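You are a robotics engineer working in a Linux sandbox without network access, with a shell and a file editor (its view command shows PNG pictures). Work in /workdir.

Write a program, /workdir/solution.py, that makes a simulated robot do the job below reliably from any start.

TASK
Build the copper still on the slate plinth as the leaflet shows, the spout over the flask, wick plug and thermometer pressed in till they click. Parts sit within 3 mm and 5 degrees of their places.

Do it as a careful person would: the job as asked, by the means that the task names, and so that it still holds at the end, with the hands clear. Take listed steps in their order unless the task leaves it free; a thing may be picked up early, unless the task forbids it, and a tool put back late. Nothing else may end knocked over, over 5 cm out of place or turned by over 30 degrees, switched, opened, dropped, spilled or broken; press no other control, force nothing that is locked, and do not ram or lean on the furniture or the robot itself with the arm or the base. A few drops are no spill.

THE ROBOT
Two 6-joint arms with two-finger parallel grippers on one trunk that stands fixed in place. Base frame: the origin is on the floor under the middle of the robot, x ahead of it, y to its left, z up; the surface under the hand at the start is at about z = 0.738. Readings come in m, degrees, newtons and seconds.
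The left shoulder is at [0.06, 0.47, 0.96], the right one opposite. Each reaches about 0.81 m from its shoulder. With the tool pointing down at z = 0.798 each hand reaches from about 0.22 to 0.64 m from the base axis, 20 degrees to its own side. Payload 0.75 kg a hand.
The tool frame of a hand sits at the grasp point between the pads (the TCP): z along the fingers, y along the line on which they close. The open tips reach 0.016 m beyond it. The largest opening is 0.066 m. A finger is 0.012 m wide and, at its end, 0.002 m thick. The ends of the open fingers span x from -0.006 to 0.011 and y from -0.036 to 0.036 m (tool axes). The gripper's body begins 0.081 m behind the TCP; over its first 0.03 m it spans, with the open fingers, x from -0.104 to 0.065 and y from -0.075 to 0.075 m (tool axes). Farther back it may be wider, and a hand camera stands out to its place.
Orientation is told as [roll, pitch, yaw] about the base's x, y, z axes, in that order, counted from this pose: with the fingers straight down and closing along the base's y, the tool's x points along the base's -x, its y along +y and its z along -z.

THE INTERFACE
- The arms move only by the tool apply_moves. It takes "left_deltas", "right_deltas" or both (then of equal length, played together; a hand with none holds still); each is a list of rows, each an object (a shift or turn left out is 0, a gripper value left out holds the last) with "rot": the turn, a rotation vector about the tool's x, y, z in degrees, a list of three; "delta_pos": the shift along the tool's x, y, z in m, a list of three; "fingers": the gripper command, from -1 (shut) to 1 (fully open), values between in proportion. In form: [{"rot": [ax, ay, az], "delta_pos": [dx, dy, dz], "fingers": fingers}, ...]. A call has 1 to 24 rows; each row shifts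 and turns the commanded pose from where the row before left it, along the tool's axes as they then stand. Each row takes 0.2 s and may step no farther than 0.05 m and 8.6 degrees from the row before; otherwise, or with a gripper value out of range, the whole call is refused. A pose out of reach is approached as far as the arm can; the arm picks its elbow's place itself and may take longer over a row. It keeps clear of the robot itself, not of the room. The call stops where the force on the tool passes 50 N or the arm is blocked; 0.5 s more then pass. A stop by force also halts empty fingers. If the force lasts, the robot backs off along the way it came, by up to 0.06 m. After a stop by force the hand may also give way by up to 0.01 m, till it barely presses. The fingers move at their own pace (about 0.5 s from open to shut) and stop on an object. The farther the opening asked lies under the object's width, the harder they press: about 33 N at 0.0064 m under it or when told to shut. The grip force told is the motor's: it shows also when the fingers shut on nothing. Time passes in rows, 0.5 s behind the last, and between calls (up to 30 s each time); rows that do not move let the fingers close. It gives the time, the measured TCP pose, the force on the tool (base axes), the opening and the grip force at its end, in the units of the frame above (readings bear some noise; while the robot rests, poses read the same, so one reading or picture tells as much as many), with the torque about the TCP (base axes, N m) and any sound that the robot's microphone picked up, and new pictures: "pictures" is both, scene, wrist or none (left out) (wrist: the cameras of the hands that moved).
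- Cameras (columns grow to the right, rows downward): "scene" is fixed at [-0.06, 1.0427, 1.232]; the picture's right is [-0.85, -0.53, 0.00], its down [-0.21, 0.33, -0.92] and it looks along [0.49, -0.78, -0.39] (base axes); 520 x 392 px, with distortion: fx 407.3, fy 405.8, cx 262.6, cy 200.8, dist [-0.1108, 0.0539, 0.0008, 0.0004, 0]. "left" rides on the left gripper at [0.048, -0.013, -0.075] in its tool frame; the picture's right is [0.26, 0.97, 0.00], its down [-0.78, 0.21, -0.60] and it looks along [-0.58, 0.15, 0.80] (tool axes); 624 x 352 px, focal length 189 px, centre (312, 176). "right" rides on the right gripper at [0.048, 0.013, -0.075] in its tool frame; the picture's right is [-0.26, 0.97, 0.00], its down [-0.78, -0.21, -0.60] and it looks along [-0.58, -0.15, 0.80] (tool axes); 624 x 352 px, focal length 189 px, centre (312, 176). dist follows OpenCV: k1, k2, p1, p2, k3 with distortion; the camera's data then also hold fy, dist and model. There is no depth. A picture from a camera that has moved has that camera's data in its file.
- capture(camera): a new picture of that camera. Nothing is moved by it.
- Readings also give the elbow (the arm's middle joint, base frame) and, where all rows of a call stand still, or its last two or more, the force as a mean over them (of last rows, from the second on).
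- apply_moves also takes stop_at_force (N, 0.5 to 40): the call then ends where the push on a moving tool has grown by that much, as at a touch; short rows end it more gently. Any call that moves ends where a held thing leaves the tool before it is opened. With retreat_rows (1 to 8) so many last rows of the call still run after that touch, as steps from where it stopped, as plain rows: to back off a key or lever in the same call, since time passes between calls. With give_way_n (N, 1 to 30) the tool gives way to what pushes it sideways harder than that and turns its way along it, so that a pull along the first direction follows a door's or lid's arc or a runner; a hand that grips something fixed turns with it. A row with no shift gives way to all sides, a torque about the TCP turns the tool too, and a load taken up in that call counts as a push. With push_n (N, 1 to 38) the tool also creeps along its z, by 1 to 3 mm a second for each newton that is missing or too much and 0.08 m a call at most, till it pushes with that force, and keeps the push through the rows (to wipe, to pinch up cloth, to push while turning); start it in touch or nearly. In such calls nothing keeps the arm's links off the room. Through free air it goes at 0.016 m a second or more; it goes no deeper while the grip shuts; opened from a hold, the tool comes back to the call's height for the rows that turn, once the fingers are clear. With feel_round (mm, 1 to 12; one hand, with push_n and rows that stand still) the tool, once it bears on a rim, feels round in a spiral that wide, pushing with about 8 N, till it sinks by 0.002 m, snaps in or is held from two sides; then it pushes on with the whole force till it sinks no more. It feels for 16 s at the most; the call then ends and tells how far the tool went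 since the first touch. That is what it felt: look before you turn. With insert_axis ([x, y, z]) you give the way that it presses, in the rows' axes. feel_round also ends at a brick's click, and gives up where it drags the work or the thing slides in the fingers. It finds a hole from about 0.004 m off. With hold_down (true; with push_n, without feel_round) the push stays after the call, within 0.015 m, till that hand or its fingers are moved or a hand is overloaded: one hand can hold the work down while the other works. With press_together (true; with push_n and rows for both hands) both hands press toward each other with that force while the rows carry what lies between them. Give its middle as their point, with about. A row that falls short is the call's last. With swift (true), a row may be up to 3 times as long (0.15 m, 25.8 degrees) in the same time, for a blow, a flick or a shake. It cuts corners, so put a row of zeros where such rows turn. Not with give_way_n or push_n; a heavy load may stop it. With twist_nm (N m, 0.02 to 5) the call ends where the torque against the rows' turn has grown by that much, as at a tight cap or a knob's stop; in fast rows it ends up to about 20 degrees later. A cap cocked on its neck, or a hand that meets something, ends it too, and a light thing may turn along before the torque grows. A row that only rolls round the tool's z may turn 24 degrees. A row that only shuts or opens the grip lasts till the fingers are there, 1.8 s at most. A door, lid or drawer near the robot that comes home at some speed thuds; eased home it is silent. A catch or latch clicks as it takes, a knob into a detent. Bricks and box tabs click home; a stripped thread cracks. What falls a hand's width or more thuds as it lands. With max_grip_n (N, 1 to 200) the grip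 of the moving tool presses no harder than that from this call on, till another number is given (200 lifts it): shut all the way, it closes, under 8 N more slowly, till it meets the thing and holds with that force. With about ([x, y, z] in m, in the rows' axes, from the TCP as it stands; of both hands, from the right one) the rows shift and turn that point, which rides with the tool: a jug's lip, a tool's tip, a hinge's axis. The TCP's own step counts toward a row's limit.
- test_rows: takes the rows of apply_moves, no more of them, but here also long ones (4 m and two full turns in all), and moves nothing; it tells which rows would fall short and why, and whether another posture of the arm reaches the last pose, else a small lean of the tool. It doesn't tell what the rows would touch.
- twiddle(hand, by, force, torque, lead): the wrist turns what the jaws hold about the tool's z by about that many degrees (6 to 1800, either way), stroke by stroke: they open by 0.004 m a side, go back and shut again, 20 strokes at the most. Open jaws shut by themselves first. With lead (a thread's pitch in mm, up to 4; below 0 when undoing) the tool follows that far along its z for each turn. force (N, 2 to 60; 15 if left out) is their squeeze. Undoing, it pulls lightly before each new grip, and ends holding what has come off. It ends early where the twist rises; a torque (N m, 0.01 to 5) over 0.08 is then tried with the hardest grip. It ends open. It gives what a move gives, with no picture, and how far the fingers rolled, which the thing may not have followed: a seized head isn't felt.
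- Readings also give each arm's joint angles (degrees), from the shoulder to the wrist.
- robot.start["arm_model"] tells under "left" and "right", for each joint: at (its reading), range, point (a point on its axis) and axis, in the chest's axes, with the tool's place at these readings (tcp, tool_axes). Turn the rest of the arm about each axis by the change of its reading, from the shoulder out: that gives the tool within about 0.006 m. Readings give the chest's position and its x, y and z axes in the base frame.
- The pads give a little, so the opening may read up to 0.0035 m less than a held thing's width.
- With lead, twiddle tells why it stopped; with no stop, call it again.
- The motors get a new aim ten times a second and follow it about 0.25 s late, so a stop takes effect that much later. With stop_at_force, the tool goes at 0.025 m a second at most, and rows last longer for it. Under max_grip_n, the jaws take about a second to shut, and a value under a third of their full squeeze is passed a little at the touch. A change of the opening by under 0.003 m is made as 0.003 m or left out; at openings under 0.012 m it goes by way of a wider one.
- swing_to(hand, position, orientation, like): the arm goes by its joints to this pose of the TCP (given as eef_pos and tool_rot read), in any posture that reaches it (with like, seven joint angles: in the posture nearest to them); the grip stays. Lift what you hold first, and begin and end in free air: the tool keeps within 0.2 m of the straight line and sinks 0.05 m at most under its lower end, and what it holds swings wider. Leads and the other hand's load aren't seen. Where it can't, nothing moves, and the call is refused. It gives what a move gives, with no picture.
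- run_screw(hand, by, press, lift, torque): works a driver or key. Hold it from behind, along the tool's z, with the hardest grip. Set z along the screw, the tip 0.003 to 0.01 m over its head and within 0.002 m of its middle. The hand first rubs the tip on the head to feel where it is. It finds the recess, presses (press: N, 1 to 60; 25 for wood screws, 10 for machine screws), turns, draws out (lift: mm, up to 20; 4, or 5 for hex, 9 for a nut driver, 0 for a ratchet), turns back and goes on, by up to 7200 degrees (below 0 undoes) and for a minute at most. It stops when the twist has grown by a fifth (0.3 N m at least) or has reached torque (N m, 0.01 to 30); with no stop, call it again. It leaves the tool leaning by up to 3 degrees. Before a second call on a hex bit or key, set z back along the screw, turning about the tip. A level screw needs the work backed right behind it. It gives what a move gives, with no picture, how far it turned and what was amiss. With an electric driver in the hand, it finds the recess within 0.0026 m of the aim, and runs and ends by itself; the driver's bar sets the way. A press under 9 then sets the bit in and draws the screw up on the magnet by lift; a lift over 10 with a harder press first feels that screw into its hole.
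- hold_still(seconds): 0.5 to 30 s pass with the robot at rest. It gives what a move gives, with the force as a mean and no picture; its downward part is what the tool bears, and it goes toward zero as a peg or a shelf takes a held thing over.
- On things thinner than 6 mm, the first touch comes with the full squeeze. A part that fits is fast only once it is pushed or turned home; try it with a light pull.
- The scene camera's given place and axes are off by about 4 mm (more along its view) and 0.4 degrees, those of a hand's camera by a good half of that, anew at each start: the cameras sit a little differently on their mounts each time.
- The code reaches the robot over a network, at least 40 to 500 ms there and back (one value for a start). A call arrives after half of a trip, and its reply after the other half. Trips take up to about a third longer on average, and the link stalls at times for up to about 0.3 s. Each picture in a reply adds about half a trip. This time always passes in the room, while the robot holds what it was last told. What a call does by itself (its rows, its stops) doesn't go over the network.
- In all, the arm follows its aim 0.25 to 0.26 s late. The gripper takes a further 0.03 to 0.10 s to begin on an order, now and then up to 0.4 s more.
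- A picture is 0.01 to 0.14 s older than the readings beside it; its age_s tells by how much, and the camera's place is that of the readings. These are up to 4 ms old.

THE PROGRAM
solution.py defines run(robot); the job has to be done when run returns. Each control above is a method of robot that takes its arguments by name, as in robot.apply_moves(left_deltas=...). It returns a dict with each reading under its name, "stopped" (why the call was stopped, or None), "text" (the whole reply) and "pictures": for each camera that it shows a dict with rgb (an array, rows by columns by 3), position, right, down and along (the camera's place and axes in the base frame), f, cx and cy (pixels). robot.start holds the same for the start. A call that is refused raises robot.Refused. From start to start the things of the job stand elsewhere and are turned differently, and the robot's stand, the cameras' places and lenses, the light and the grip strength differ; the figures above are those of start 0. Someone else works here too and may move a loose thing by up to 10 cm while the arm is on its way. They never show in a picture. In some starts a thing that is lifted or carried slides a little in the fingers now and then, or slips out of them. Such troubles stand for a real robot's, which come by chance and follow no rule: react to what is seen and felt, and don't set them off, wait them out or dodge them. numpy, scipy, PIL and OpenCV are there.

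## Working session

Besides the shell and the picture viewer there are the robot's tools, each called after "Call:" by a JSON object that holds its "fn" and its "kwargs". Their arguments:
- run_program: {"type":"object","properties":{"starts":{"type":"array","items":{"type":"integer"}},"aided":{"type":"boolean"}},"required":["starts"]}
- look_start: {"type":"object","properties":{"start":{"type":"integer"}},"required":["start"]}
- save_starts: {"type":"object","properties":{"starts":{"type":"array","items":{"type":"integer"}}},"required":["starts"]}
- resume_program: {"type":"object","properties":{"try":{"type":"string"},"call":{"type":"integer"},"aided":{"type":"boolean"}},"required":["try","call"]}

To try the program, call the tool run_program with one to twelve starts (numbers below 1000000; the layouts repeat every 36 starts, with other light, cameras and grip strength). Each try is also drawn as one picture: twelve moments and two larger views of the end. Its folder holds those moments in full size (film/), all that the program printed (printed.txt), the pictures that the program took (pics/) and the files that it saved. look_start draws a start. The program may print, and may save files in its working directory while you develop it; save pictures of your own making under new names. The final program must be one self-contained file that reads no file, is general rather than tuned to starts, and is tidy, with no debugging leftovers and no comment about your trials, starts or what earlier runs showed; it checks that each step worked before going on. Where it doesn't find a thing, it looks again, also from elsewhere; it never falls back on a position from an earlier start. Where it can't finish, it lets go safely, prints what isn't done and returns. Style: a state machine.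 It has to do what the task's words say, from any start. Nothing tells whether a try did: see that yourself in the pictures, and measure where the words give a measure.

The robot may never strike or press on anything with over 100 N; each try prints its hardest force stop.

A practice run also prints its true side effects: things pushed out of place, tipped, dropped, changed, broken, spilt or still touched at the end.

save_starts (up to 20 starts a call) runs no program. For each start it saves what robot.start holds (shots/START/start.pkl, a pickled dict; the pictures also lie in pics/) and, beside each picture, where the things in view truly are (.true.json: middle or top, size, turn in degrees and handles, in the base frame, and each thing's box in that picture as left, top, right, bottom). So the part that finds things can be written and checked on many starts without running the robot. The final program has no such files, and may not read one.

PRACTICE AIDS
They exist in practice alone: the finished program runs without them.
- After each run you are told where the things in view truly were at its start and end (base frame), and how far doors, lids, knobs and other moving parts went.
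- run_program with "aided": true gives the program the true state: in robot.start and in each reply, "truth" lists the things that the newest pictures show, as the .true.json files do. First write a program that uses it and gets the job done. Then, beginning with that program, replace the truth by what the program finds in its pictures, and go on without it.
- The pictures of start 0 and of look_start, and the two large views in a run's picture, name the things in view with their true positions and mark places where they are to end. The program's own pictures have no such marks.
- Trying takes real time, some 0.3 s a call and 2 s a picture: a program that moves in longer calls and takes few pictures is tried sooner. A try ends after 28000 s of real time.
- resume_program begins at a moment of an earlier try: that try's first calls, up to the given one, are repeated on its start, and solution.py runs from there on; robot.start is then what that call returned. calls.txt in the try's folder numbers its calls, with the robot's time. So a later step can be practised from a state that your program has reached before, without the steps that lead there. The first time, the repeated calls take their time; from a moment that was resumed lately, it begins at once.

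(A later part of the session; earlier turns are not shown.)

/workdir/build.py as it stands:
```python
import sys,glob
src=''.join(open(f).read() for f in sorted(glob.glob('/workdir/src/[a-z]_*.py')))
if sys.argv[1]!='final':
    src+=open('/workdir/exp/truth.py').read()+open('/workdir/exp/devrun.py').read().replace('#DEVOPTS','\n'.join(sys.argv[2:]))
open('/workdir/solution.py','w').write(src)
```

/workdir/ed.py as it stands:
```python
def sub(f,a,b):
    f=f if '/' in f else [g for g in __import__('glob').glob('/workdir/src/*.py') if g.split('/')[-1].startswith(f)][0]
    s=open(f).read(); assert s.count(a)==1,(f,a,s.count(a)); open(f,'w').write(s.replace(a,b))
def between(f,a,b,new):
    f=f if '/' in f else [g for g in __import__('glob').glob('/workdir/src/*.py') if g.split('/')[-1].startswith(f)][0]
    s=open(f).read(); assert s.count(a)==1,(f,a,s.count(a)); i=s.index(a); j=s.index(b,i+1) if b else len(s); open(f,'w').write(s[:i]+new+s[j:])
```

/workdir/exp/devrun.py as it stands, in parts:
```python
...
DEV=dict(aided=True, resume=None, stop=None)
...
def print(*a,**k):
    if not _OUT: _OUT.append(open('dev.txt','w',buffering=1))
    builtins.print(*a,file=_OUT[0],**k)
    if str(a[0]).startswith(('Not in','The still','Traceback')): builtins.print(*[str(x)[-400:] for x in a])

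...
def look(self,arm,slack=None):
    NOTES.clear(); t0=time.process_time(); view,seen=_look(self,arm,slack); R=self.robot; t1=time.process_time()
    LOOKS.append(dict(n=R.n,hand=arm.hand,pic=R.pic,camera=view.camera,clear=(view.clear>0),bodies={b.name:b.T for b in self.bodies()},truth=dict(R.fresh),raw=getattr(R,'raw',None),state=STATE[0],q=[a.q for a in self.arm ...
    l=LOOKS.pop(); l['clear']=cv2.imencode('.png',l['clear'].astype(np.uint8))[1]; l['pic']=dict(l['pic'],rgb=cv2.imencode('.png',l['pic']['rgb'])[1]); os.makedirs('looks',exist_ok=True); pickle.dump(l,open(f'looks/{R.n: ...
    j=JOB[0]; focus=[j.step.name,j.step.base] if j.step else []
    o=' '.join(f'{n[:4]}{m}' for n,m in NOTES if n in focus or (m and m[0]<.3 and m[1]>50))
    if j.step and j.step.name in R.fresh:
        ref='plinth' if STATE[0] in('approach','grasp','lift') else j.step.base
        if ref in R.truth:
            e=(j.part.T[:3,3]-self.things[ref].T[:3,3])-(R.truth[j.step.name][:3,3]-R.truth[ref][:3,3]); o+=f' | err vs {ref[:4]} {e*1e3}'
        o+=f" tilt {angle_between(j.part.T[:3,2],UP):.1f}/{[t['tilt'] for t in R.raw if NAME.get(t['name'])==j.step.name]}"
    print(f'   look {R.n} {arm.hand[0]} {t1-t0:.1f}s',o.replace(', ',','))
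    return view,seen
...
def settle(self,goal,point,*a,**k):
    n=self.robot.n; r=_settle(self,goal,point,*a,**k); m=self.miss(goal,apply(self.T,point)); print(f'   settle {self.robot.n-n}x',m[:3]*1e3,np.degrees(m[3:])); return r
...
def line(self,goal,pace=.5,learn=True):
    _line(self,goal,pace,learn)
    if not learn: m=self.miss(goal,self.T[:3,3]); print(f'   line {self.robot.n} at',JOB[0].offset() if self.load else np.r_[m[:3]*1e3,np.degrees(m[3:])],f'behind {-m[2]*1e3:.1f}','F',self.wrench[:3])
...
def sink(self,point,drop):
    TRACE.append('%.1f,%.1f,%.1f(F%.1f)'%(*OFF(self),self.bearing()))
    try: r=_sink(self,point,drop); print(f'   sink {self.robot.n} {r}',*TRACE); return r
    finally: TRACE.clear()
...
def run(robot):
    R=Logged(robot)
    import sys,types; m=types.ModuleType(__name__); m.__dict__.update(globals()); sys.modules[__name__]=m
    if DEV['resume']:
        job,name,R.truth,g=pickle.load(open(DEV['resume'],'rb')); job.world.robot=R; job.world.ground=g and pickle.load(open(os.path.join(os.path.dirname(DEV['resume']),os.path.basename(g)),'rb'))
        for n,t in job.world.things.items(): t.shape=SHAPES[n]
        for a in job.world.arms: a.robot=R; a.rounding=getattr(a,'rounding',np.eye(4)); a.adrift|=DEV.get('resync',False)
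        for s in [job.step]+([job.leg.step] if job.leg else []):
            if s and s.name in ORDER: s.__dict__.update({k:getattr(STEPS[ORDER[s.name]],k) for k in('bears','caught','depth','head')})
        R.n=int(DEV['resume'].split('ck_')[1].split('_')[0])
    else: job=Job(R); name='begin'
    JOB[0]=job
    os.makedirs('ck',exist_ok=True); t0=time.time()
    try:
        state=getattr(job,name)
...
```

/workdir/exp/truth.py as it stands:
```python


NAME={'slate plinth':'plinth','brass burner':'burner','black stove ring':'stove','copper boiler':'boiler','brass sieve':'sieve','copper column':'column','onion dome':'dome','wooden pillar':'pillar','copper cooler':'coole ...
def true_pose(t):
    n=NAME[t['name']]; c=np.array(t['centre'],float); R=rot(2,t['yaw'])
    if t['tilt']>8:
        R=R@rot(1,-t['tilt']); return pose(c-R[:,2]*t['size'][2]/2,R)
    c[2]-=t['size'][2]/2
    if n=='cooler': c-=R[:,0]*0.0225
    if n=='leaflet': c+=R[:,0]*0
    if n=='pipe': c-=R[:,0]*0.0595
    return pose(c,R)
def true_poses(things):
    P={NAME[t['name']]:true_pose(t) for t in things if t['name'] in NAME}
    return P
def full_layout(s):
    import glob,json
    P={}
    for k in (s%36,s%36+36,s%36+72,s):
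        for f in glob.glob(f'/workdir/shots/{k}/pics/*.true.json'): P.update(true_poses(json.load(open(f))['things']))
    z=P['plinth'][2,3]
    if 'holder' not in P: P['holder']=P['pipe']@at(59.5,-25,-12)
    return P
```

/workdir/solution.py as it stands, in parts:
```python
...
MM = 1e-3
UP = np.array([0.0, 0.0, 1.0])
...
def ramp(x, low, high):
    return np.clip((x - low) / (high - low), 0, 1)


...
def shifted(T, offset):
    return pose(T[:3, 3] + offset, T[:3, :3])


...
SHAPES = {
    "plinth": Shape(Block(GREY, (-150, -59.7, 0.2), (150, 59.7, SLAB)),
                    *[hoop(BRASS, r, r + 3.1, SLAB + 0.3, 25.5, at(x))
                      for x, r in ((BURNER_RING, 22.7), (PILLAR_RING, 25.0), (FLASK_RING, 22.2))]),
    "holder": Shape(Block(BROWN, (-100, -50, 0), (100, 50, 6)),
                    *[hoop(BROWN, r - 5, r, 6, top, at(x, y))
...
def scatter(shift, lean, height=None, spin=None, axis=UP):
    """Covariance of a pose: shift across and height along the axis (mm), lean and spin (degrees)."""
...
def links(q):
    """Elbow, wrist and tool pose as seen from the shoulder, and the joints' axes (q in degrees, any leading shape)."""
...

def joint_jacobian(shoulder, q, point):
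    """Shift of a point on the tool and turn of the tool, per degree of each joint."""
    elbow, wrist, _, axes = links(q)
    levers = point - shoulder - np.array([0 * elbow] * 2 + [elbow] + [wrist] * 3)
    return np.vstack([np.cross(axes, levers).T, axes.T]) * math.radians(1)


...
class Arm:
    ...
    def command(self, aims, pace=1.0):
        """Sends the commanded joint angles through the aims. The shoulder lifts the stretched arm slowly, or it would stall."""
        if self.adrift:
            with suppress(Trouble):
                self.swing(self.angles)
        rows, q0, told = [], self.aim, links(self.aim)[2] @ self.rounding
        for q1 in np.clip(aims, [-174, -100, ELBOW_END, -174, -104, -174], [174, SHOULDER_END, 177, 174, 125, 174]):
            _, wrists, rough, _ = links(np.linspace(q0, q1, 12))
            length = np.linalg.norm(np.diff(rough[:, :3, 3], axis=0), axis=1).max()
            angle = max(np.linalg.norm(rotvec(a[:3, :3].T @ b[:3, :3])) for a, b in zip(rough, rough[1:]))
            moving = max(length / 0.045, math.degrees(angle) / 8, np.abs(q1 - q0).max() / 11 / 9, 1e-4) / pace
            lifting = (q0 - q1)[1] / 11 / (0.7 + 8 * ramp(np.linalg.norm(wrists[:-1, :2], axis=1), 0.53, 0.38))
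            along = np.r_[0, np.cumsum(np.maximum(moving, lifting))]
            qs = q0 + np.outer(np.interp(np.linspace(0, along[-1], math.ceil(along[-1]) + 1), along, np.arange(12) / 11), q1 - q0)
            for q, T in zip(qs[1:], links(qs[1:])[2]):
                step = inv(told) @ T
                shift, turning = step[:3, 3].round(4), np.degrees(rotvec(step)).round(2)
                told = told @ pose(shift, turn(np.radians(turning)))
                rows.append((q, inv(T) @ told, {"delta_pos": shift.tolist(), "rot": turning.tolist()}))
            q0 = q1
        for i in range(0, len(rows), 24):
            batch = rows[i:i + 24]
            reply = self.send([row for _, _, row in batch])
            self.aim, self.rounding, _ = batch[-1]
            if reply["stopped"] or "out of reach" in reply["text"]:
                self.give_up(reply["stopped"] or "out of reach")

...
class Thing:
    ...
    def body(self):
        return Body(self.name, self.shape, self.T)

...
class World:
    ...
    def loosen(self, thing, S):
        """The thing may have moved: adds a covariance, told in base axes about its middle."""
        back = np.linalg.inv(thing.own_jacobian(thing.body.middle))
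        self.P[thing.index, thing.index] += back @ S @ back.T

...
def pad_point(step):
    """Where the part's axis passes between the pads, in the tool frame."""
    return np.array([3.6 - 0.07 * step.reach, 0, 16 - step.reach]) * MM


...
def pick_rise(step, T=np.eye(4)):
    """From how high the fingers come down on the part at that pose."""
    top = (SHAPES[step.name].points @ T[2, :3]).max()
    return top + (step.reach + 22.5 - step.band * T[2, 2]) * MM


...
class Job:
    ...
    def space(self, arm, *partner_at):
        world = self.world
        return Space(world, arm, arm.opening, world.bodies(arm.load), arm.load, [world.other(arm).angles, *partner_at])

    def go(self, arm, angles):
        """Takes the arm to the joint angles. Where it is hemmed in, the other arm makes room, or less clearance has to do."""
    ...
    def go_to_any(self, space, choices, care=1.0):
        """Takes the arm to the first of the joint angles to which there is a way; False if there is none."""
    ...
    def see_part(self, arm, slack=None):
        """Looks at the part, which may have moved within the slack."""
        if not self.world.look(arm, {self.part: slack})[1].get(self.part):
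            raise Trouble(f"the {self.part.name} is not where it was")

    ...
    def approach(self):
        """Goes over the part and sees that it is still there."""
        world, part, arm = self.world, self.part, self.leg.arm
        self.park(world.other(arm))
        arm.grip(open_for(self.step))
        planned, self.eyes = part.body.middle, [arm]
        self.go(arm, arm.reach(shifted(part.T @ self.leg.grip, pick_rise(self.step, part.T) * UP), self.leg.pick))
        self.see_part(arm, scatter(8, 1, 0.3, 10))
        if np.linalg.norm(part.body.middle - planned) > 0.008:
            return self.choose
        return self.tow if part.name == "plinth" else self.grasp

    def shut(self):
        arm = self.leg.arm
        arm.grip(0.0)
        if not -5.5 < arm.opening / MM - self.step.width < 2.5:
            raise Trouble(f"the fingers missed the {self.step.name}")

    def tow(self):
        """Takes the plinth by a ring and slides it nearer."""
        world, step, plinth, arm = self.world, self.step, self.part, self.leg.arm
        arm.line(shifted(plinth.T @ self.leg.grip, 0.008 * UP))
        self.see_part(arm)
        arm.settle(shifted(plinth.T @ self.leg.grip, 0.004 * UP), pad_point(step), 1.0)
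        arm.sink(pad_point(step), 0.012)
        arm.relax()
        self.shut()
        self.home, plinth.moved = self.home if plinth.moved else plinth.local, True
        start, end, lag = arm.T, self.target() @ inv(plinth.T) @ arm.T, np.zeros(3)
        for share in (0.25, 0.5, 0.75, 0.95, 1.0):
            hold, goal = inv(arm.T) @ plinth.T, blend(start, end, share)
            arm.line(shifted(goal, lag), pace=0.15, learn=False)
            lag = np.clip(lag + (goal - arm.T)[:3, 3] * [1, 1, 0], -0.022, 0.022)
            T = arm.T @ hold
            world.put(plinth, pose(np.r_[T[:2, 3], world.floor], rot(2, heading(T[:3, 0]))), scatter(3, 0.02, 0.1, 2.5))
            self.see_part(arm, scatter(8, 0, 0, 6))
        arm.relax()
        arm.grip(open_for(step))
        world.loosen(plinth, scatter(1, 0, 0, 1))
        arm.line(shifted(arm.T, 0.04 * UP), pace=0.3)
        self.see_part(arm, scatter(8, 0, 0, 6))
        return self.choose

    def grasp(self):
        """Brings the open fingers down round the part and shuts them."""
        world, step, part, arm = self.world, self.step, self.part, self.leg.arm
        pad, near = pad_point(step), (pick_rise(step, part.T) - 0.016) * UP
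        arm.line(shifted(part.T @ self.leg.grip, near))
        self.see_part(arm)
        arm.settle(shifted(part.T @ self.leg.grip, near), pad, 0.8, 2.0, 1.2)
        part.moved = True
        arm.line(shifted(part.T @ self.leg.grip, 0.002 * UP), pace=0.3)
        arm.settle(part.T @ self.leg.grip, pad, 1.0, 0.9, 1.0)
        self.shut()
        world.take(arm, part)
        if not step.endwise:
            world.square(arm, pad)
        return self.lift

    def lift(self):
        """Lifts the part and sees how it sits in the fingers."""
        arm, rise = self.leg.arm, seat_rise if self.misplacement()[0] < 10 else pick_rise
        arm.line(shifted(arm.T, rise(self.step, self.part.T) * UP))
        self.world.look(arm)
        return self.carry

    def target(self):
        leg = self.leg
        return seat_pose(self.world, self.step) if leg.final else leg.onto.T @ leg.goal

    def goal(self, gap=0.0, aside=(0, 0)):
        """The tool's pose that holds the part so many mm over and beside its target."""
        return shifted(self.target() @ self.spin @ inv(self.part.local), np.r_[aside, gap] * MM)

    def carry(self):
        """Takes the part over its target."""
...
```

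```bash
cd /workdir && cat > e.py <<'EOF'
from ed import *
sub('f_','''def joint_jacobian(''','''def lever(q):
    """How far the wrist stands out from the shoulder."""
    return np.linalg.norm(links(q)[1][..., :2], axis=-1)


def joint_jacobian(''')
sub('f_','''            _, wrists, rough, _ = links(np.linspace(q0, q1, 12))
''','''            rough, levers = links(np.linspace(q0, q1, 12))[2], lever(np.linspace(q0, q1, 12))
''')
sub('f_','ramp(np.linalg.norm(wrists[:-1, :2], axis=1), 0.53, 0.38)','ramp(levers[:-1], 0.53, 0.38)')
between('j_','    def grasp(self):','        self.shut()\n        world.take','''    def poise(self):
        """Holds the open fingers just over the part, till it is seen to stay under them."""
        step, part, arm = self.step, self.part, self.leg.arm
        near = (pick_rise(step, part.T) - 0.016) * UP
        arm.line(shifted(part.T @ self.leg.grip, near))
        self.see_part(arm, scatter(8, 0, 0, 5))
        for _ in range(4):
            before = part.body.middle
            arm.settle(shifted(part.T @ self.leg.grip, near), pad_point(step), 0.8, 2.0, 1.2)
            self.see_part(arm, scatter(8, 0, 0, 5))
            if np.linalg.norm(part.body.middle - before) < MM:
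                break
        return self.grasp

    def grasp(self):
        """Brings the open fingers down round the part and shuts them; if they land on it, begins anew."""
        world, step, part, arm = self.world, self.step, self.part, self.leg.arm
        pad, goal, part.moved = pad_point(step), part.T @ self.leg.grip, True
        arm.line(shifted(goal, 0.002 * UP), pace=0.3)
        if (arm.T - goal)[2, 3] > 0.005 and arm.sink(pad, (arm.T - goal)[2, 3] - 0.004):
            arm.line(shifted(goal, pick_rise(step, part.T) * UP), pace=0.3)
            world.loosen(part, scatter(3, 0, 0, 5))
            return self.choose
        arm.settle(goal, pad, 1.0, 0.9, 1.0, tries=8)
''')
sub('j_','else self.grasp\n','else self.poise\n')
sub('j_','''        self.world.look(arm)
        return self.carry
''','''        self.world.look(arm)
        return self.heave if self.part.shape.radius > 0.045 and lever(arm.angles) > 0.53 else self.carry

    def heave(self):
        """Raises a big part on the stretched arm; with the hand tucked in, if the shoulder is too weak for it."""
        arm, start = self.leg.arm, self.leg.arm.angles
        if self.go_to_any(self.space(arm), [start - [0, 3.5, 0, 0, 0, 0]]) and arm.angles[1] > start[1] - 1.7:
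            for shoulder, elbow in ((start[1], 22), (start[1] - 35, 62)):
                self.go(arm, np.r_[start[0], shoulder, elbow, start[3], math.copysign(100, start[4]), start[5]])
            self.world.look(arm)
        return self.carry
''')
sub('/workdir/exp/devrun.py',"a.adrift|=DEV.get('resync',False)","a.adrift|=DEV.get('resync',False); a.held=getattr(a,'held',a.opening)")
sub('/workdir/exp/devrun.py',"in('approach','grasp','lift')","in('approach','poise','grasp','lift','heave')")
EOF
python e.py; python build.py dev "DEV['stop']=('sieve','approach')" "DEV['resume']='/workdir/runs/046_start208/ck/ck_421_lift.pkl'"; python -c "
import solution as s
print({n:round(x.radius,3) for n,x in s.SHAPES.items()})"; cat dev.txt 2>/dev/null | head -3
```

```text
{'plinth': np.float64(0.164), 'holder': np.float64(0.118), 'burner': np.float64(0.027), 'flask': np.float64(0.04), 'pillar': np.float64(0.051), 'wick': np.float64(0.016), 'stove': np.float64(0.045), 'boiler': np.float64(0.05), 'sieve': np.float64(0.031), 'column': np.float64(0.038), 'dome': np.float64(0.042), 'cooler': np.float64(0.069), 'coil': np.float64(0.056), 'pipe': np.float64(0.082), 'thermometer': np.float64(0.023)}
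```

Call:
{"fn": "resume_program", "kwargs": {"try": "046_start208", "call": 421, "aided": true}}

```text
start 208: the program ran to its end; ended at 766 s after 50 calls; force stops 0; side effects: none; picture: runs/047_start208/film.png
truly, at the start (base frame, m): slate plinth middle [0.647, -0.176, 0.761], turned 142.0 degrees; brass burner middle [0.422, -0.199, 0.761], turned 125.0 degrees; black stove ring middle [0.436, -0.056, 0.776], turned -7.0 degrees; copper boiler middle [0.495, 0.079, 0.787], turned -149.0 degrees; brass sieve middle [0.347, -0.016, 0.765], turned 53.0 degrees; copper column middle [0.403, 0.204, 0.772], turned -99.0 degrees; onion dome middle [0.613, 0.051, 0.779], turned 2.0 degrees; wooden pillar middle [0.378, -0.499, 0.788], turned 74.0 degrees; copper cooler middle [0.309, -0.398, 0.789], turned -178.0 degrees; cooling coil middle [0.349, -0.175, 0.794], turned -96.0 degrees; receiving flask middle [0.457, -0.402, 0.778], turned -21.0 degrees; swan neck pipe middle [0.645, -0.434, 0.8], turned -95.0 degrees; wick plug middle [0.289, -0.245, 0.757], turned -134.0 degrees; round thermometer middle [0.437, -0.311, 0.761], turned -107.0 degrees; pipe holder middle [0.62, -0.432, 0.78], turned -95.0 degrees; knurled spindle middle [0.481, 0.39, 0.798], turned -93.0 degrees
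truly, at the end (base frame, m): slate plinth middle [0.606, -0.172, 0.761], turned 131.0 degrees; brass burner middle [0.661, -0.237, 0.781], turned 59.0 degrees; black stove ring middle [0.661, -0.236, 0.796], turned -33.0 degrees; copper boiler middle [0.661, -0.236, 0.857], turned -179.0 degrees; brass sieve middle [0.347, -0.016, 0.765], turned 53.0 degrees; copper column middle [0.403, 0.204, 0.772], turned -99.0 degrees; onion dome middle [0.613, 0.051, 0.779], turned 2.0 degrees; wooden pillar middle [0.583, -0.146, 0.808], turned 112.0 degrees; copper cooler middle [0.309, -0.398, 0.789], turned -178.0 degrees; cooling coil middle [0.349, -0.175, 0.794], turned -96.0 degrees; receiving flask middle [0.536, -0.091, 0.798], turned 7.0 degrees; swan neck pipe middle [0.645, -0.434, 0.8], turned -95.0 degrees; round thermometer middle [0.437, -0.311, 0.761], turned -107.0 degrees; pipe holder middle [0.62, -0.432, 0.78], turned -95.0 degrees; leaflet middle [0.783, 0.236, 0.88], turned -93.0 degrees
Not in place: sieve, column, dome, cooler, coil, pipe, thermometer
VERDICT sieve 384.1 z-130.0 t0 y-0; column 510.6 z-140.5 t0 y0; dome 291.3 z-180.5 t0 y-0; cooler 355.8 z-94.2 t0 y51; coil 235.9 z-105.2 t0 y0; pipe 139.1 z-178.5 t0 y134; thermometer 236.9 z-259.5 t0 y0;
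```

```bash
cd /workdir && cut -c1-150 runs/047_start208/dev.txt | sed 's/  */ /g' | head -16; ./ds.sh 047_start208
```

```text
lift boiler call 421 t=0 real=0
 look 423 r 0.2s boil(0.56,294,1) boil(0.55,299,0) | err vs plin [-2. 0.2 0.8] tilt 2.5/[2]
heave boiler call 423 t=696 real=4
 travel r 1 -> [52. 60. 42. -0. 45. 0.] off [-0. 3.5 0. -0.2 -0. 0.4]
 travel r 1 -> [52. 60. 23. -0. 99. -0.] off [-0. -0. 1. 0.1 -1.4 0. ]
 travel r 1 -> [ 52. 24. 62. -0. 100. 0.] off [ 0.1 -1.3 0.3 -0.2 0.2 0.2]
 look 429 r 0.2s boil(0.51,298,2) boil(0.49,304,0) stov(0.43,74,0) | err vs plin [ 5.7 -9.1 2. ] tilt 42.3/[42]
carry boiler call 429 t=716 real=26
 travel r 1 -> [21. 39. 63. -1. 44. 0.] off [-0.6 0.1 0.2 -0.3 0.9 0.2]
 look 431 r 0.2s boil(0.53,304,1) boil(0.52,301,0) | err vs stov [-1.8 -1.2 0.9] tilt 1.0/[1]
align boiler call 431 t=720 real=31
 travel l 1 -> [-47. 49. 50. -11. 30. 30.] off [-0.1 0.2 -0.4 0.1 0.2 0.2]
 look 434 l 0.2s stov(0.45,115,1) boil(0.54,104,2) boil(0.56,105,1) | err vs stov [-1.4 -1.1 0.4] tilt 0.9/[1]
 settle 3x [-0. -1.1 -0.1] [-0.1 -0.1 -0.1]
 look 439 r 0.2s boil(0.47,305,0) boil(0.47,304,0) | err vs stov [-0.8 -0.2 1.2] tilt 0.2/[0]
 look 440 l 0.2s boil(0.54,119,3) boil(0.54,118,3) stov(0.46,89,1) | err vs stov [-0.4 -0.4 0.7] tilt 0.3/[0]
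== 047_start208
t0 s0.0 p0.8 e0.8 | siev@468Rc2 <Not in place: sieve, column, dome, cooler, coil, pipe, thermometer> <VERDICT sieve 384.1 z-130.0 t0 y-0; column 510.6 z-140.5 t0 y0; dome 291.3 z-180.5 t0 y-0; cooler 355.8 z-94.2 t0 y51; coil 235.9 z-105.2 t0 y0; pipe 139.1 z-178.5 t0 y13>
```

```bash
cd /workdir && ls src && wc -l src/* && ls runs | tail -8 && grep -n "def poise" -A75 src/j_*.py | head -170
```

```text
a_geom.py
b_solids.py
c_parts.py
d_view.py
e_fit.py
f_arm.py
g_world.py
h_plan.py
i_find.py
j_job.py
   105 src/a_geom.py
   197 src/b_solids.py
   113 src/c_parts.py
   161 src/d_view.py
    83 src/e_fit.py
   344 src/f_arm.py
   287 src/g_world.py
   416 src/h_plan.py
   325 src/i_find.py
   643 src/j_job.py
  2674 total
044_start183
045_start183
046_start136
046_start147
046_start151
046_start158
046_start208
047_start208
300:    def poise(self):
301-        """Holds the open fingers just over the part, till it is seen to stay under them."""
302-        step, part, arm = self.step, self.part, self.leg.arm
303-        near = (pick_rise(step, part.T) - 0.016) * UP
304-        arm.line(shifted(part.T @ self.leg.grip, near))
305-        self.see_part(arm, scatter(8, 0, 0, 5))
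306-        for _ in range(4):
307-            before = part.body.middle
308-            arm.settle(shifted(part.T @ self.leg.grip, near), pad_point(step), 0.8, 2.0, 1.2)
309-            self.see_part(arm, scatter(8, 0, 0, 5))
310-            if np.linalg.norm(part.body.middle - before) < MM:
311-                break
312-        return self.grasp
313-
314-    def grasp(self):
315-        """Brings the open fingers down round the part and shuts them; if they land on it, begins anew."""
316-        world, step, part, arm = self.world, self.step, self.part, self.leg.arm
317-        pad, goal, part.moved = pad_point(step), part.T @ self.leg.grip, True
318-        arm.line(shifted(goal, 0.002 * UP), pace=0.3)
319-        if (arm.T - goal)[2, 3] > 0.005 and arm.sink(pad, (arm.T - goal)[2, 3] - 0.004):
320-            arm.line(shifted(goal, pick_rise(step, part.T) * UP), pace=0.3)
321-            world.loosen(part, scatter(3, 0, 0, 5))
322-            return self.choose
323-        arm.settle(goal, pad, 1.0, 0.9, 1.0, tries=8)
324-        self.shut()
325-        world.take(arm, part)
326-        if not step.endwise:
327-            world.square(arm, pad)
328-        return self.lift
329-
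330-    def lift(self):
331-        """Lifts the part and sees how it sits in the fingers."""
332-        arm, rise = self.leg.arm, seat_rise if self.misplacement()[0] < 10 else pick_rise
333-        arm.line(shifted(arm.T, rise(self.step, self.part.T) * UP))
334-        self.world.look(arm)
335-        return self.heave if self.part.shape.radius > 0.045 and lever(arm.angles) > 0.53 else self.carry
336-
337-    def heave(self):
338-        """Raises a big part on the stretched arm; with the hand tucked in, if the shoulder is too weak for it."""
339-        arm, start = self.leg.arm, self.leg.arm.angles
340-        if self.go_to_any(self.space(arm), [start - [0, 3.5, 0, 0, 0, 0]]) and arm.angles[1] > start[1] - 1.7:
341-            for shoulder, elbow in ((start[1], 22), (start[1] - 35, 62)):
342-                self.go(arm, np.r_[start[0], shoulder, elbow, start[3], math.copysign(100, start[4]), start[5]])
343-            self.world.look(arm)
344-        return self.carry
345-
346-    def target(self):
347-        leg = self.leg
348-        return seat_pose(self.world, self.step) if leg.final else leg.onto.T @ leg.goal
349-
350-    def goal(self, gap=0.0, aside=(0, 0)):
351-        """The tool's pose that holds the part so many mm over and beside its target."""
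352-        return shifted(self.target() @ self.spin @ inv(self.part.local), np.r_[aside, gap] * MM)
353-
354-    def carry(self):
355-        """Takes the part over its target."""
356-        world, step, leg, arm = self.world, self.step, self.leg, self.leg.arm
357-        rise = (pick_rise if leg.onto is world.table else seat_rise)(step, self.target())
358-        self.spin, leg.place = plan_carry(world, step, arm, self.target(), rise)
359-        self.go(arm, arm.reach(self.goal(rise / MM), leg.place))
360-        world.look(arm)
361-        return self.set_down if leg.onto is world.table else self.align
362-
363-    def feet(self):
364-        """The points of the held part that have to meet its seat, in the tool frame."""
365-        return apply(self.part.local, PIPE_FEET if self.step.name == "pipe" else np.zeros((1, 3)))
366-
367-    def foot(self):
368-        return self.feet().mean(0)
369-
370-    def offset(self):
371-        """Where the feet of the held part are, from their goal (mm); the highest one tells the height."""
372-        offsets = (apply(self.leg.arm.T, self.feet()) - apply(self.goal(), self.feet())) / MM
373-        return np.r_[offsets.mean(0)[:2], offsets[:, 2].max()]
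374-
375-    def look_with_all(self, touched=False):
```

```bash
cd /workdir && sed -n 1,330p src/j_job.py
```

```text
# ---------------------------------------------------------------- the job

# Where the left hand takes pictures of the table (x, y, lean); the right hand's places are their mirror images.
SURVEY = [(0.26, 0.44, 0), (0.40, 0.42, 0), (0.53, 0.40, 10), (0.53, 0.20, 15), (0.50, 0.03, 28), (0.38, 0.02, 12),
          (0.39, 0.20, 0), (0.27, 0.04, 6), (0.26, 0.17, 0), (0.26, 0.30, 0)]
PLAINEST_FIRST = ["plinth", "boiler", "cooler", "coil", "pillar", "dome", "column", "burner", "holder", "pipe", "sieve",
                  "stove", "flask", "thermometer", "wick"]
ATTEMPTS = 10       # with one part
TROUBLES = 15       # in the whole job
SETTLING = 0.5      # mm by which a part moves away from the arm as it is let go and loaded


def next_try(misses):
    """The offset (mm) at which a part most likely goes into its seat, after it bore on the rim at the misses."""
    spots = np.stack(np.meshgrid(*[np.linspace(-4, 4, 21)] * 2), -1).reshape(-1, 2)
    chance = np.exp(-0.5 * (spots ** 2).sum(1) / 1.1 ** 2) + 0.01
    for miss in misses:
        chance *= 1 - 0.85 * np.exp(-0.5 * ((spots - miss) ** 2).sum(1) / 0.9 ** 2)
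    return spots[np.argmax(np.exp(-0.5 * cdist(spots, spots) ** 2 / 0.9 ** 2) @ chance)]


class Job:
    """The state machine. Each state is a method that gives the next one."""

    def __init__(self, robot):
        self.world = World(robot)
        self.step = self.leg = self.spin = self.lead = self.home = None
        self.views, self.inspected, self.anchored, self.surveys = [], [], [], 0
        self.eyes, self.touches, self.unsure = [], [], False
        self.attempts, self.troubles, self.fumbles, self.pushes = dict.fromkeys(SHAPES, 0), 0, 0, 0

    def run(self):
        """Goes through the states and tells what is left undone."""
        state, things = self.begin, self.world.things
        while state and self.troubles < 2 * TROUBLES:
            try:
                state = state()
            except (Trouble, ValueError, self.world.robot.Refused) as trouble:
                print("trouble:", trouble)
                state = self.recover
        missing = [step.name for step in STEPS if not (things[step.name].built and things[step.name].known)]
        print("Not in place: " + ", ".join(missing) if missing else "The still is built.")

    @property
    def part(self):
        return self.world.things[self.step.name]

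    # Getting about.

    def space(self, arm, *partner_at):
        world = self.world
        return Space(world, arm, arm.opening, world.bodies(arm.load), arm.load, [world.other(arm).angles, *partner_at])

    def go(self, arm, angles):
        """Takes the arm to the joint angles. Where it is hemmed in, the other arm makes room, or less clearance has to do."""
        other = self.world.other(arm)
        for care in (1.0, 0.3):
            if self.go_to_any(self.space(arm), [angles], care):
                return
            if not other.load and self.go_to_any(self.space(other), [REST], care) and self.go_to_any(self.space(arm), [angles], care):
                return
        raise Trouble(f"the {arm.hand} arm finds no free way")

    def park(self, arm):
        if np.abs(arm.angles - REST).max() > 8:
            self.go(arm, REST)

    def go_to_any(self, space, choices, care=1.0):
        """Takes the arm to the first of the joint angles to which there is a way; False if there is none."""
        for q in islice(choices, 12):
            route = space.route(q, care)
            if route is not None:
                space.arm.travel(route)
                return True
        return False

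    def watch(self, space, point, slant, others):
        """Takes the arm to where its camera shows the point; False if there is no such place."""
        screens = [b for b in space.bodies if b.shape.distance(apply(inv(b.T), point[None]), 1.0)[0] > 0.035]

        def shows(eye):
            aside = unit(np.cross(UP, point - eye)) * 0.015
            return (not hidden(eye, point + np.array([-aside, 0 * aside, aside]), screens).any() and
                    (cdist(np.linspace(eye, point, 20)[:17], space.partner[:, :3]) - space.partner[:, 3]).min() > 0.004)

        return self.go_to_any(space, (q for q, eye in islice(viewpoints(space, point, slant, others), 150) if shows(eye)))

    # The states that find things.

    def begin(self):
        """Measures the cameras' mounts and takes the arms to rest."""
        for arm in self.world.arms:
            arm.grip(WIDEST)
            measured = self.world.measure_mount(arm)
            self.park(arm)
            if not measured:
                self.world.measure_mount(arm)
        return self.survey

    def survey(self):
        """Takes pictures from all over the table; after a search in vain, with the hands turned another way."""
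        world, swivel = self.world, (15, 80, -50)[self.surveys % 3]
        self.views, self.inspected, self.surveys, self.unsure = [], [], self.surveys + 1, False
        for arm, side in zip(world.arms, (1, -1)):
            self.park(world.other(arm))
            arm.grip(WIDEST)
            for x, y, lean in SURVEY:
                spot, space = np.array([x, side * y, world.floor + 0.225]), self.space(arm)
                away = heading(spot - arm.shoulder)
                T = pose(spot, rot(2, away) @ rot(1, 180 - lean) @ rot(2, away + side * swivel))
                choices = arm.solve_near(np.array([shifted(T, rise * UP) for rise in (0, 0.06, 0.12)]), REST)
                if self.go_to_any(space, (q for q in choices if np.isfinite(q).all() and space.gaps(q[None]).min() >= FAR)):
                    self.views.append(world.picture(arm))
            self.park(arm)
        return self.calibrate

    def calibrate(self):
        """Ties each arm to the plinth, which tells how far it is off its readings."""
        world = self.world
        for arm in world.arms[::-1] * 2:
            views = [view for view in self.views if view.arm is arm]
            if arm not in self.anchored:
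                arm.hue = table_hue(views, world.floor)
            for view in views:
                judge_colours(view, world.floor)
            if arm not in self.anchored and anchor(world, views):
                self.anchored.append(arm)
        return self.review if len(self.anchored) == 2 else self.survey if self.surveys < 6 else self.finish

    def review(self):
        """Forgets the things that the pictures don't show where they were, unless they are built in."""
        doubted = self.world.review(self.views)
        built = [thing for thing in self.world.things.values() if thing.built and thing.known and thing not in doubted]
        for thing in doubted:
            thing.known = thing.built and any(np.linalg.norm((other.T - thing.T)[:2, 3]) < 0.006 and
                                              (ORDER[other.name] > ORDER[thing.name] or thing.shape.radius < 0.035)
                                              for other in built)
        return self.search

    def homes(self, thing):
        """The poses that a thing has when it sits in another, each with that other."""
        things = self.world.things
        homes = [(seat_pose(self.world, step), things[step.base]) for step in STEPS
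                 if step.name == thing.name and self.attempts[step.name]]
        if thing.name == "pipe":
            homes.append((things["holder"].T @ PIPE_IN_HOLDER, things["holder"]))
        return [(T, base) for T, base in homes if base.known]

    def was_inspected(self, body):
        return any(np.linalg.norm(body.middle - spot) < 0.025 for spot in self.inspected)

    def locate(self, finder, thing):
        """Takes in where the thing is, if the views show that for sure; else gives the finds worth a closer look."""
        world, leads = self.world, []
        for T, base in self.homes(thing):
            body = thing.body.at(T)
            views = nearest(self.views, body)
            found = world.stray(body, views) or body
            if support(found, views, world.bodies(thing)) > (0.33 if found is body else 0.4):
                world.put(thing, found.T, scatter(1, 0.7), base)
                return []
            leads.append(Find(1.0, body, 0.2))
        rests, finds = resting_poses(thing.name), []
        for ways in (rests,) if thing.shape.radius < 0.025 else (rests[:1], rests[1:] * (self.surveys > 1 or thing.moved)):
            finds = sorted(finds + finder.finds(thing, ways, 3 + 3 * self.surveys), key=lambda find: -find.merit)
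            for find in finds:
                close = self.was_inspected(find.body)
                if close:
                    find.body, find.support = orient(world, find.body, ways or rests[:1], nearest(self.views, find.body))
                rivals = [other.merit for other in finds if np.linalg.norm(other.body.middle - find.body.middle) > 0.02]
                plain = upright(find.body.T) and thing.name != "wick" and find.merit > 1.3 * max(rivals, default=0)
                if (close or plain) and (find.support > 0.41 or find.merit > (0.175 if close else 0.215)):
                    world.put(thing, find.body.T, scatter(3, 0.1, 0.2, 3) if upright(find.body.T) else scatter(2, 3, 0.7, 6))
                    thing.built = False
                    return []
        return [find for find in leads + finds if find.merit > 0.07 and not self.was_inspected(find.body)]

    def search(self):
        """Looks in the pictures for all things whose place is not known."""
        world, leads = self.world, []
        missing = [world.things[name] for name in PLAINEST_FIRST if not world.things[name].known]
        finder = Finder(world, self.views)
        for thing in missing:
            leads += self.locate(finder, thing)
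        if any(thing.known for thing in missing):
            world.review(self.views)
            return self.search
        world.ground = Ground(finder)
        if leads and len(self.inspected) < 5:
            self.lead = max(leads, key=lambda find: find.merit * find.body.shape.radius ** 0.3).body
            return self.inspect
        self.views = []
        return self.choose

    def inspect(self):
        """Takes close pictures of a place where a thing may be."""
        world, spot, eyes = self.world, self.lead.middle, []
        arm = min(world.arms, key=lambda each: np.linalg.norm(each.shoulder - spot))
        self.inspected.append(spot)
        self.park(world.other(arm))
        space = self.space(arm)
        space.floor += max(thing.shape.high[2] for thing in world.things.values() if not thing.known)
        while len(eyes) < 3 and self.watch(space, spot, 62, eyes):
            self.views.append(world.look(arm)[0])
            judge_colours(self.views[-1], world.floor)
            eyes.append(arm.camera.T[:3, 3])
        return self.search

    # The states that build.

    def choose(self):
        """Picks the next step of the leaflet and plans the next move for it."""
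        world, things = self.world, self.world.things
        self.leg, self.eyes = None, []
        self.step = next((step for step in STEPS if not (things[step.name].built and things[step.name].known)), None)
        if self.step is None or self.attempts[self.step.name] >= ATTEMPTS or self.troubles >= TROUBLES:
            return self.finish
        if self.unsure or not (self.part.known and things["plinth"].known):
            return self.survey if self.surveys < 4 else self.finish
        self.fumbles = self.pushes = 0
        for arm in world.arms:
            arm.snapped = False
        aside, height, lean = self.misplacement()
        if self.step.clicks and aside < 3.2 and height < self.step.depth - 1.5 and lean < 14:
            return self.push_home
        self.leg = self.preparation() or plan(world, self.step)
        self.step, self.surveys = self.leg.step, 0
        self.attempts[self.step.name] += 1
        return self.approach

    def preparation(self):
        """A move that has to come before the step: the empty plinth comes nearer, or a part goes out of the way."""
        world, plinth = self.world, self.world.things["plinth"]
        if self.attempts["plinth"] < ATTEMPTS and not any(thing.known and thing.parent is plinth for thing in world.things.values()):
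            leg = plan_tow(world, world.table.T @ self.home if plinth.moved else plinth.T)
            if leg:
                return leg
        for later in in_the_way(world, self.step):
            if self.attempts[later.name] < 3:
                with suppress(Trouble):
                    return plan(world, later, aside=True)
        return None

    def see_part(self, arm, slack=None):
        """Looks at the part, which may have moved within the slack."""
        if not self.world.look(arm, {self.part: slack})[1].get(self.part):
            raise Trouble(f"the {self.part.name} is not where it was")

    def misplacement(self):
        """How far the part is off its seat: aside and in height (mm), and by lean or turn (degrees)."""
        T, seat = self.part.T, seat_pose(self.world, self.step)
        off = (T - seat)[:3, 3] / MM
        return math.hypot(*off[:2]), abs(off[2]), max(angle_between(T[:3, k], seat[:3, k]) for k in (2, 0)[:1 + self.step.keyed])

    def approach(self):
        """Goes over the part and sees that it is still there."""
        world, part, arm = self.world, self.part, self.leg.arm
        self.park(world.other(arm))
        arm.grip(open_for(self.step))
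        planned, self.eyes = part.body.middle, [arm]
        self.go(arm, arm.reach(shifted(part.T @ self.leg.grip, pick_rise(self.step, part.T) * UP), self.leg.pick))
        self.see_part(arm, scatter(8, 1, 0.3, 10))
        if np.linalg.norm(part.body.middle - planned) > 0.008:
            return self.choose
        return self.tow if part.name == "plinth" else self.poise

    def shut(self):
        arm = self.leg.arm
        arm.grip(0.0)
        if not -5.5 < arm.opening / MM - self.step.width < 2.5:
            raise Trouble(f"the fingers missed the {self.step.name}")

    def tow(self):
        """Takes the plinth by a ring and slides it nearer."""
        world, step, plinth, arm = self.world, self.step, self.part, self.leg.arm
        arm.line(shifted(plinth.T @ self.leg.grip, 0.008 * UP))
        self.see_part(arm)
        arm.settle(shifted(plinth.T @ self.leg.grip, 0.004 * UP), pad_point(step), 1.0)
        arm.sink(pad_point(step), 0.012)
        arm.relax()
        self.shut()
        self.home, plinth.moved = self.home if plinth.moved else plinth.local, True
        start, end, lag = arm.T, self.target() @ inv(plinth.T) @ arm.T, np.zeros(3)
        for share in (0.25, 0.5, 0.75, 0.95, 1.0):
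            hold, goal = inv(arm.T) @ plinth.T, blend(start, end, share)
            arm.line(shifted(goal, lag), pace=0.15, learn=False)
            lag = np.clip(lag + (goal - arm.T)[:3, 3] * [1, 1, 0], -0.022, 0.022)
            T = arm.T @ hold
            world.put(plinth, pose(np.r_[T[:2, 3], world.floor], rot(2, heading(T[:3, 0]))), scatter(3, 0.02, 0.1, 2.5))
            self.see_part(arm, scatter(8, 0, 0, 6))
        arm.relax()
        arm.grip(open_for(step))
        world.loosen(plinth, scatter(1, 0, 0, 1))
        arm.line(shifted(arm.T, 0.04 * UP), pace=0.3)
        self.see_part(arm, scatter(8, 0, 0, 6))
        return self.choose

    def poise(self):
        """Holds the open fingers just over the part, till it is seen to stay under them."""
        step, part, arm = self.step, self.part, self.leg.arm
        near = (pick_rise(step, part.T) - 0.016) * UP
        arm.line(shifted(part.T @ self.leg.grip, near))
        self.see_part(arm, scatter(8, 0, 0, 5))
        for _ in range(4):
            before = part.body.middle
            arm.settle(shifted(part.T @ self.leg.grip, near), pad_point(step), 0.8, 2.0, 1.2)
            self.see_part(arm, scatter(8, 0, 0, 5))
            if np.linalg.norm(part.body.middle - before) < MM:
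                break
        return self.grasp

    def grasp(self):
        """Brings the open fingers down round the part and shuts them; if they land on it, begins anew."""
        world, step, part, arm = self.world, self.step, self.part, self.leg.arm
        pad, goal, part.moved = pad_point(step), part.T @ self.leg.grip, True
        arm.line(shifted(goal, 0.002 * UP), pace=0.3)
        if (arm.T - goal)[2, 3] > 0.005 and arm.sink(pad, (arm.T - goal)[2, 3] - 0.004):
            arm.line(shifted(goal, pick_rise(step, part.T) * UP), pace=0.3)
            world.loosen(part, scatter(3, 0, 0, 5))
            return self.choose
        arm.settle(goal, pad, 1.0, 0.9, 1.0, tries=8)
        self.shut()
        world.take(arm, part)
        if not step.endwise:
            world.square(arm, pad)
        return self.lift

    def lift(self):
```

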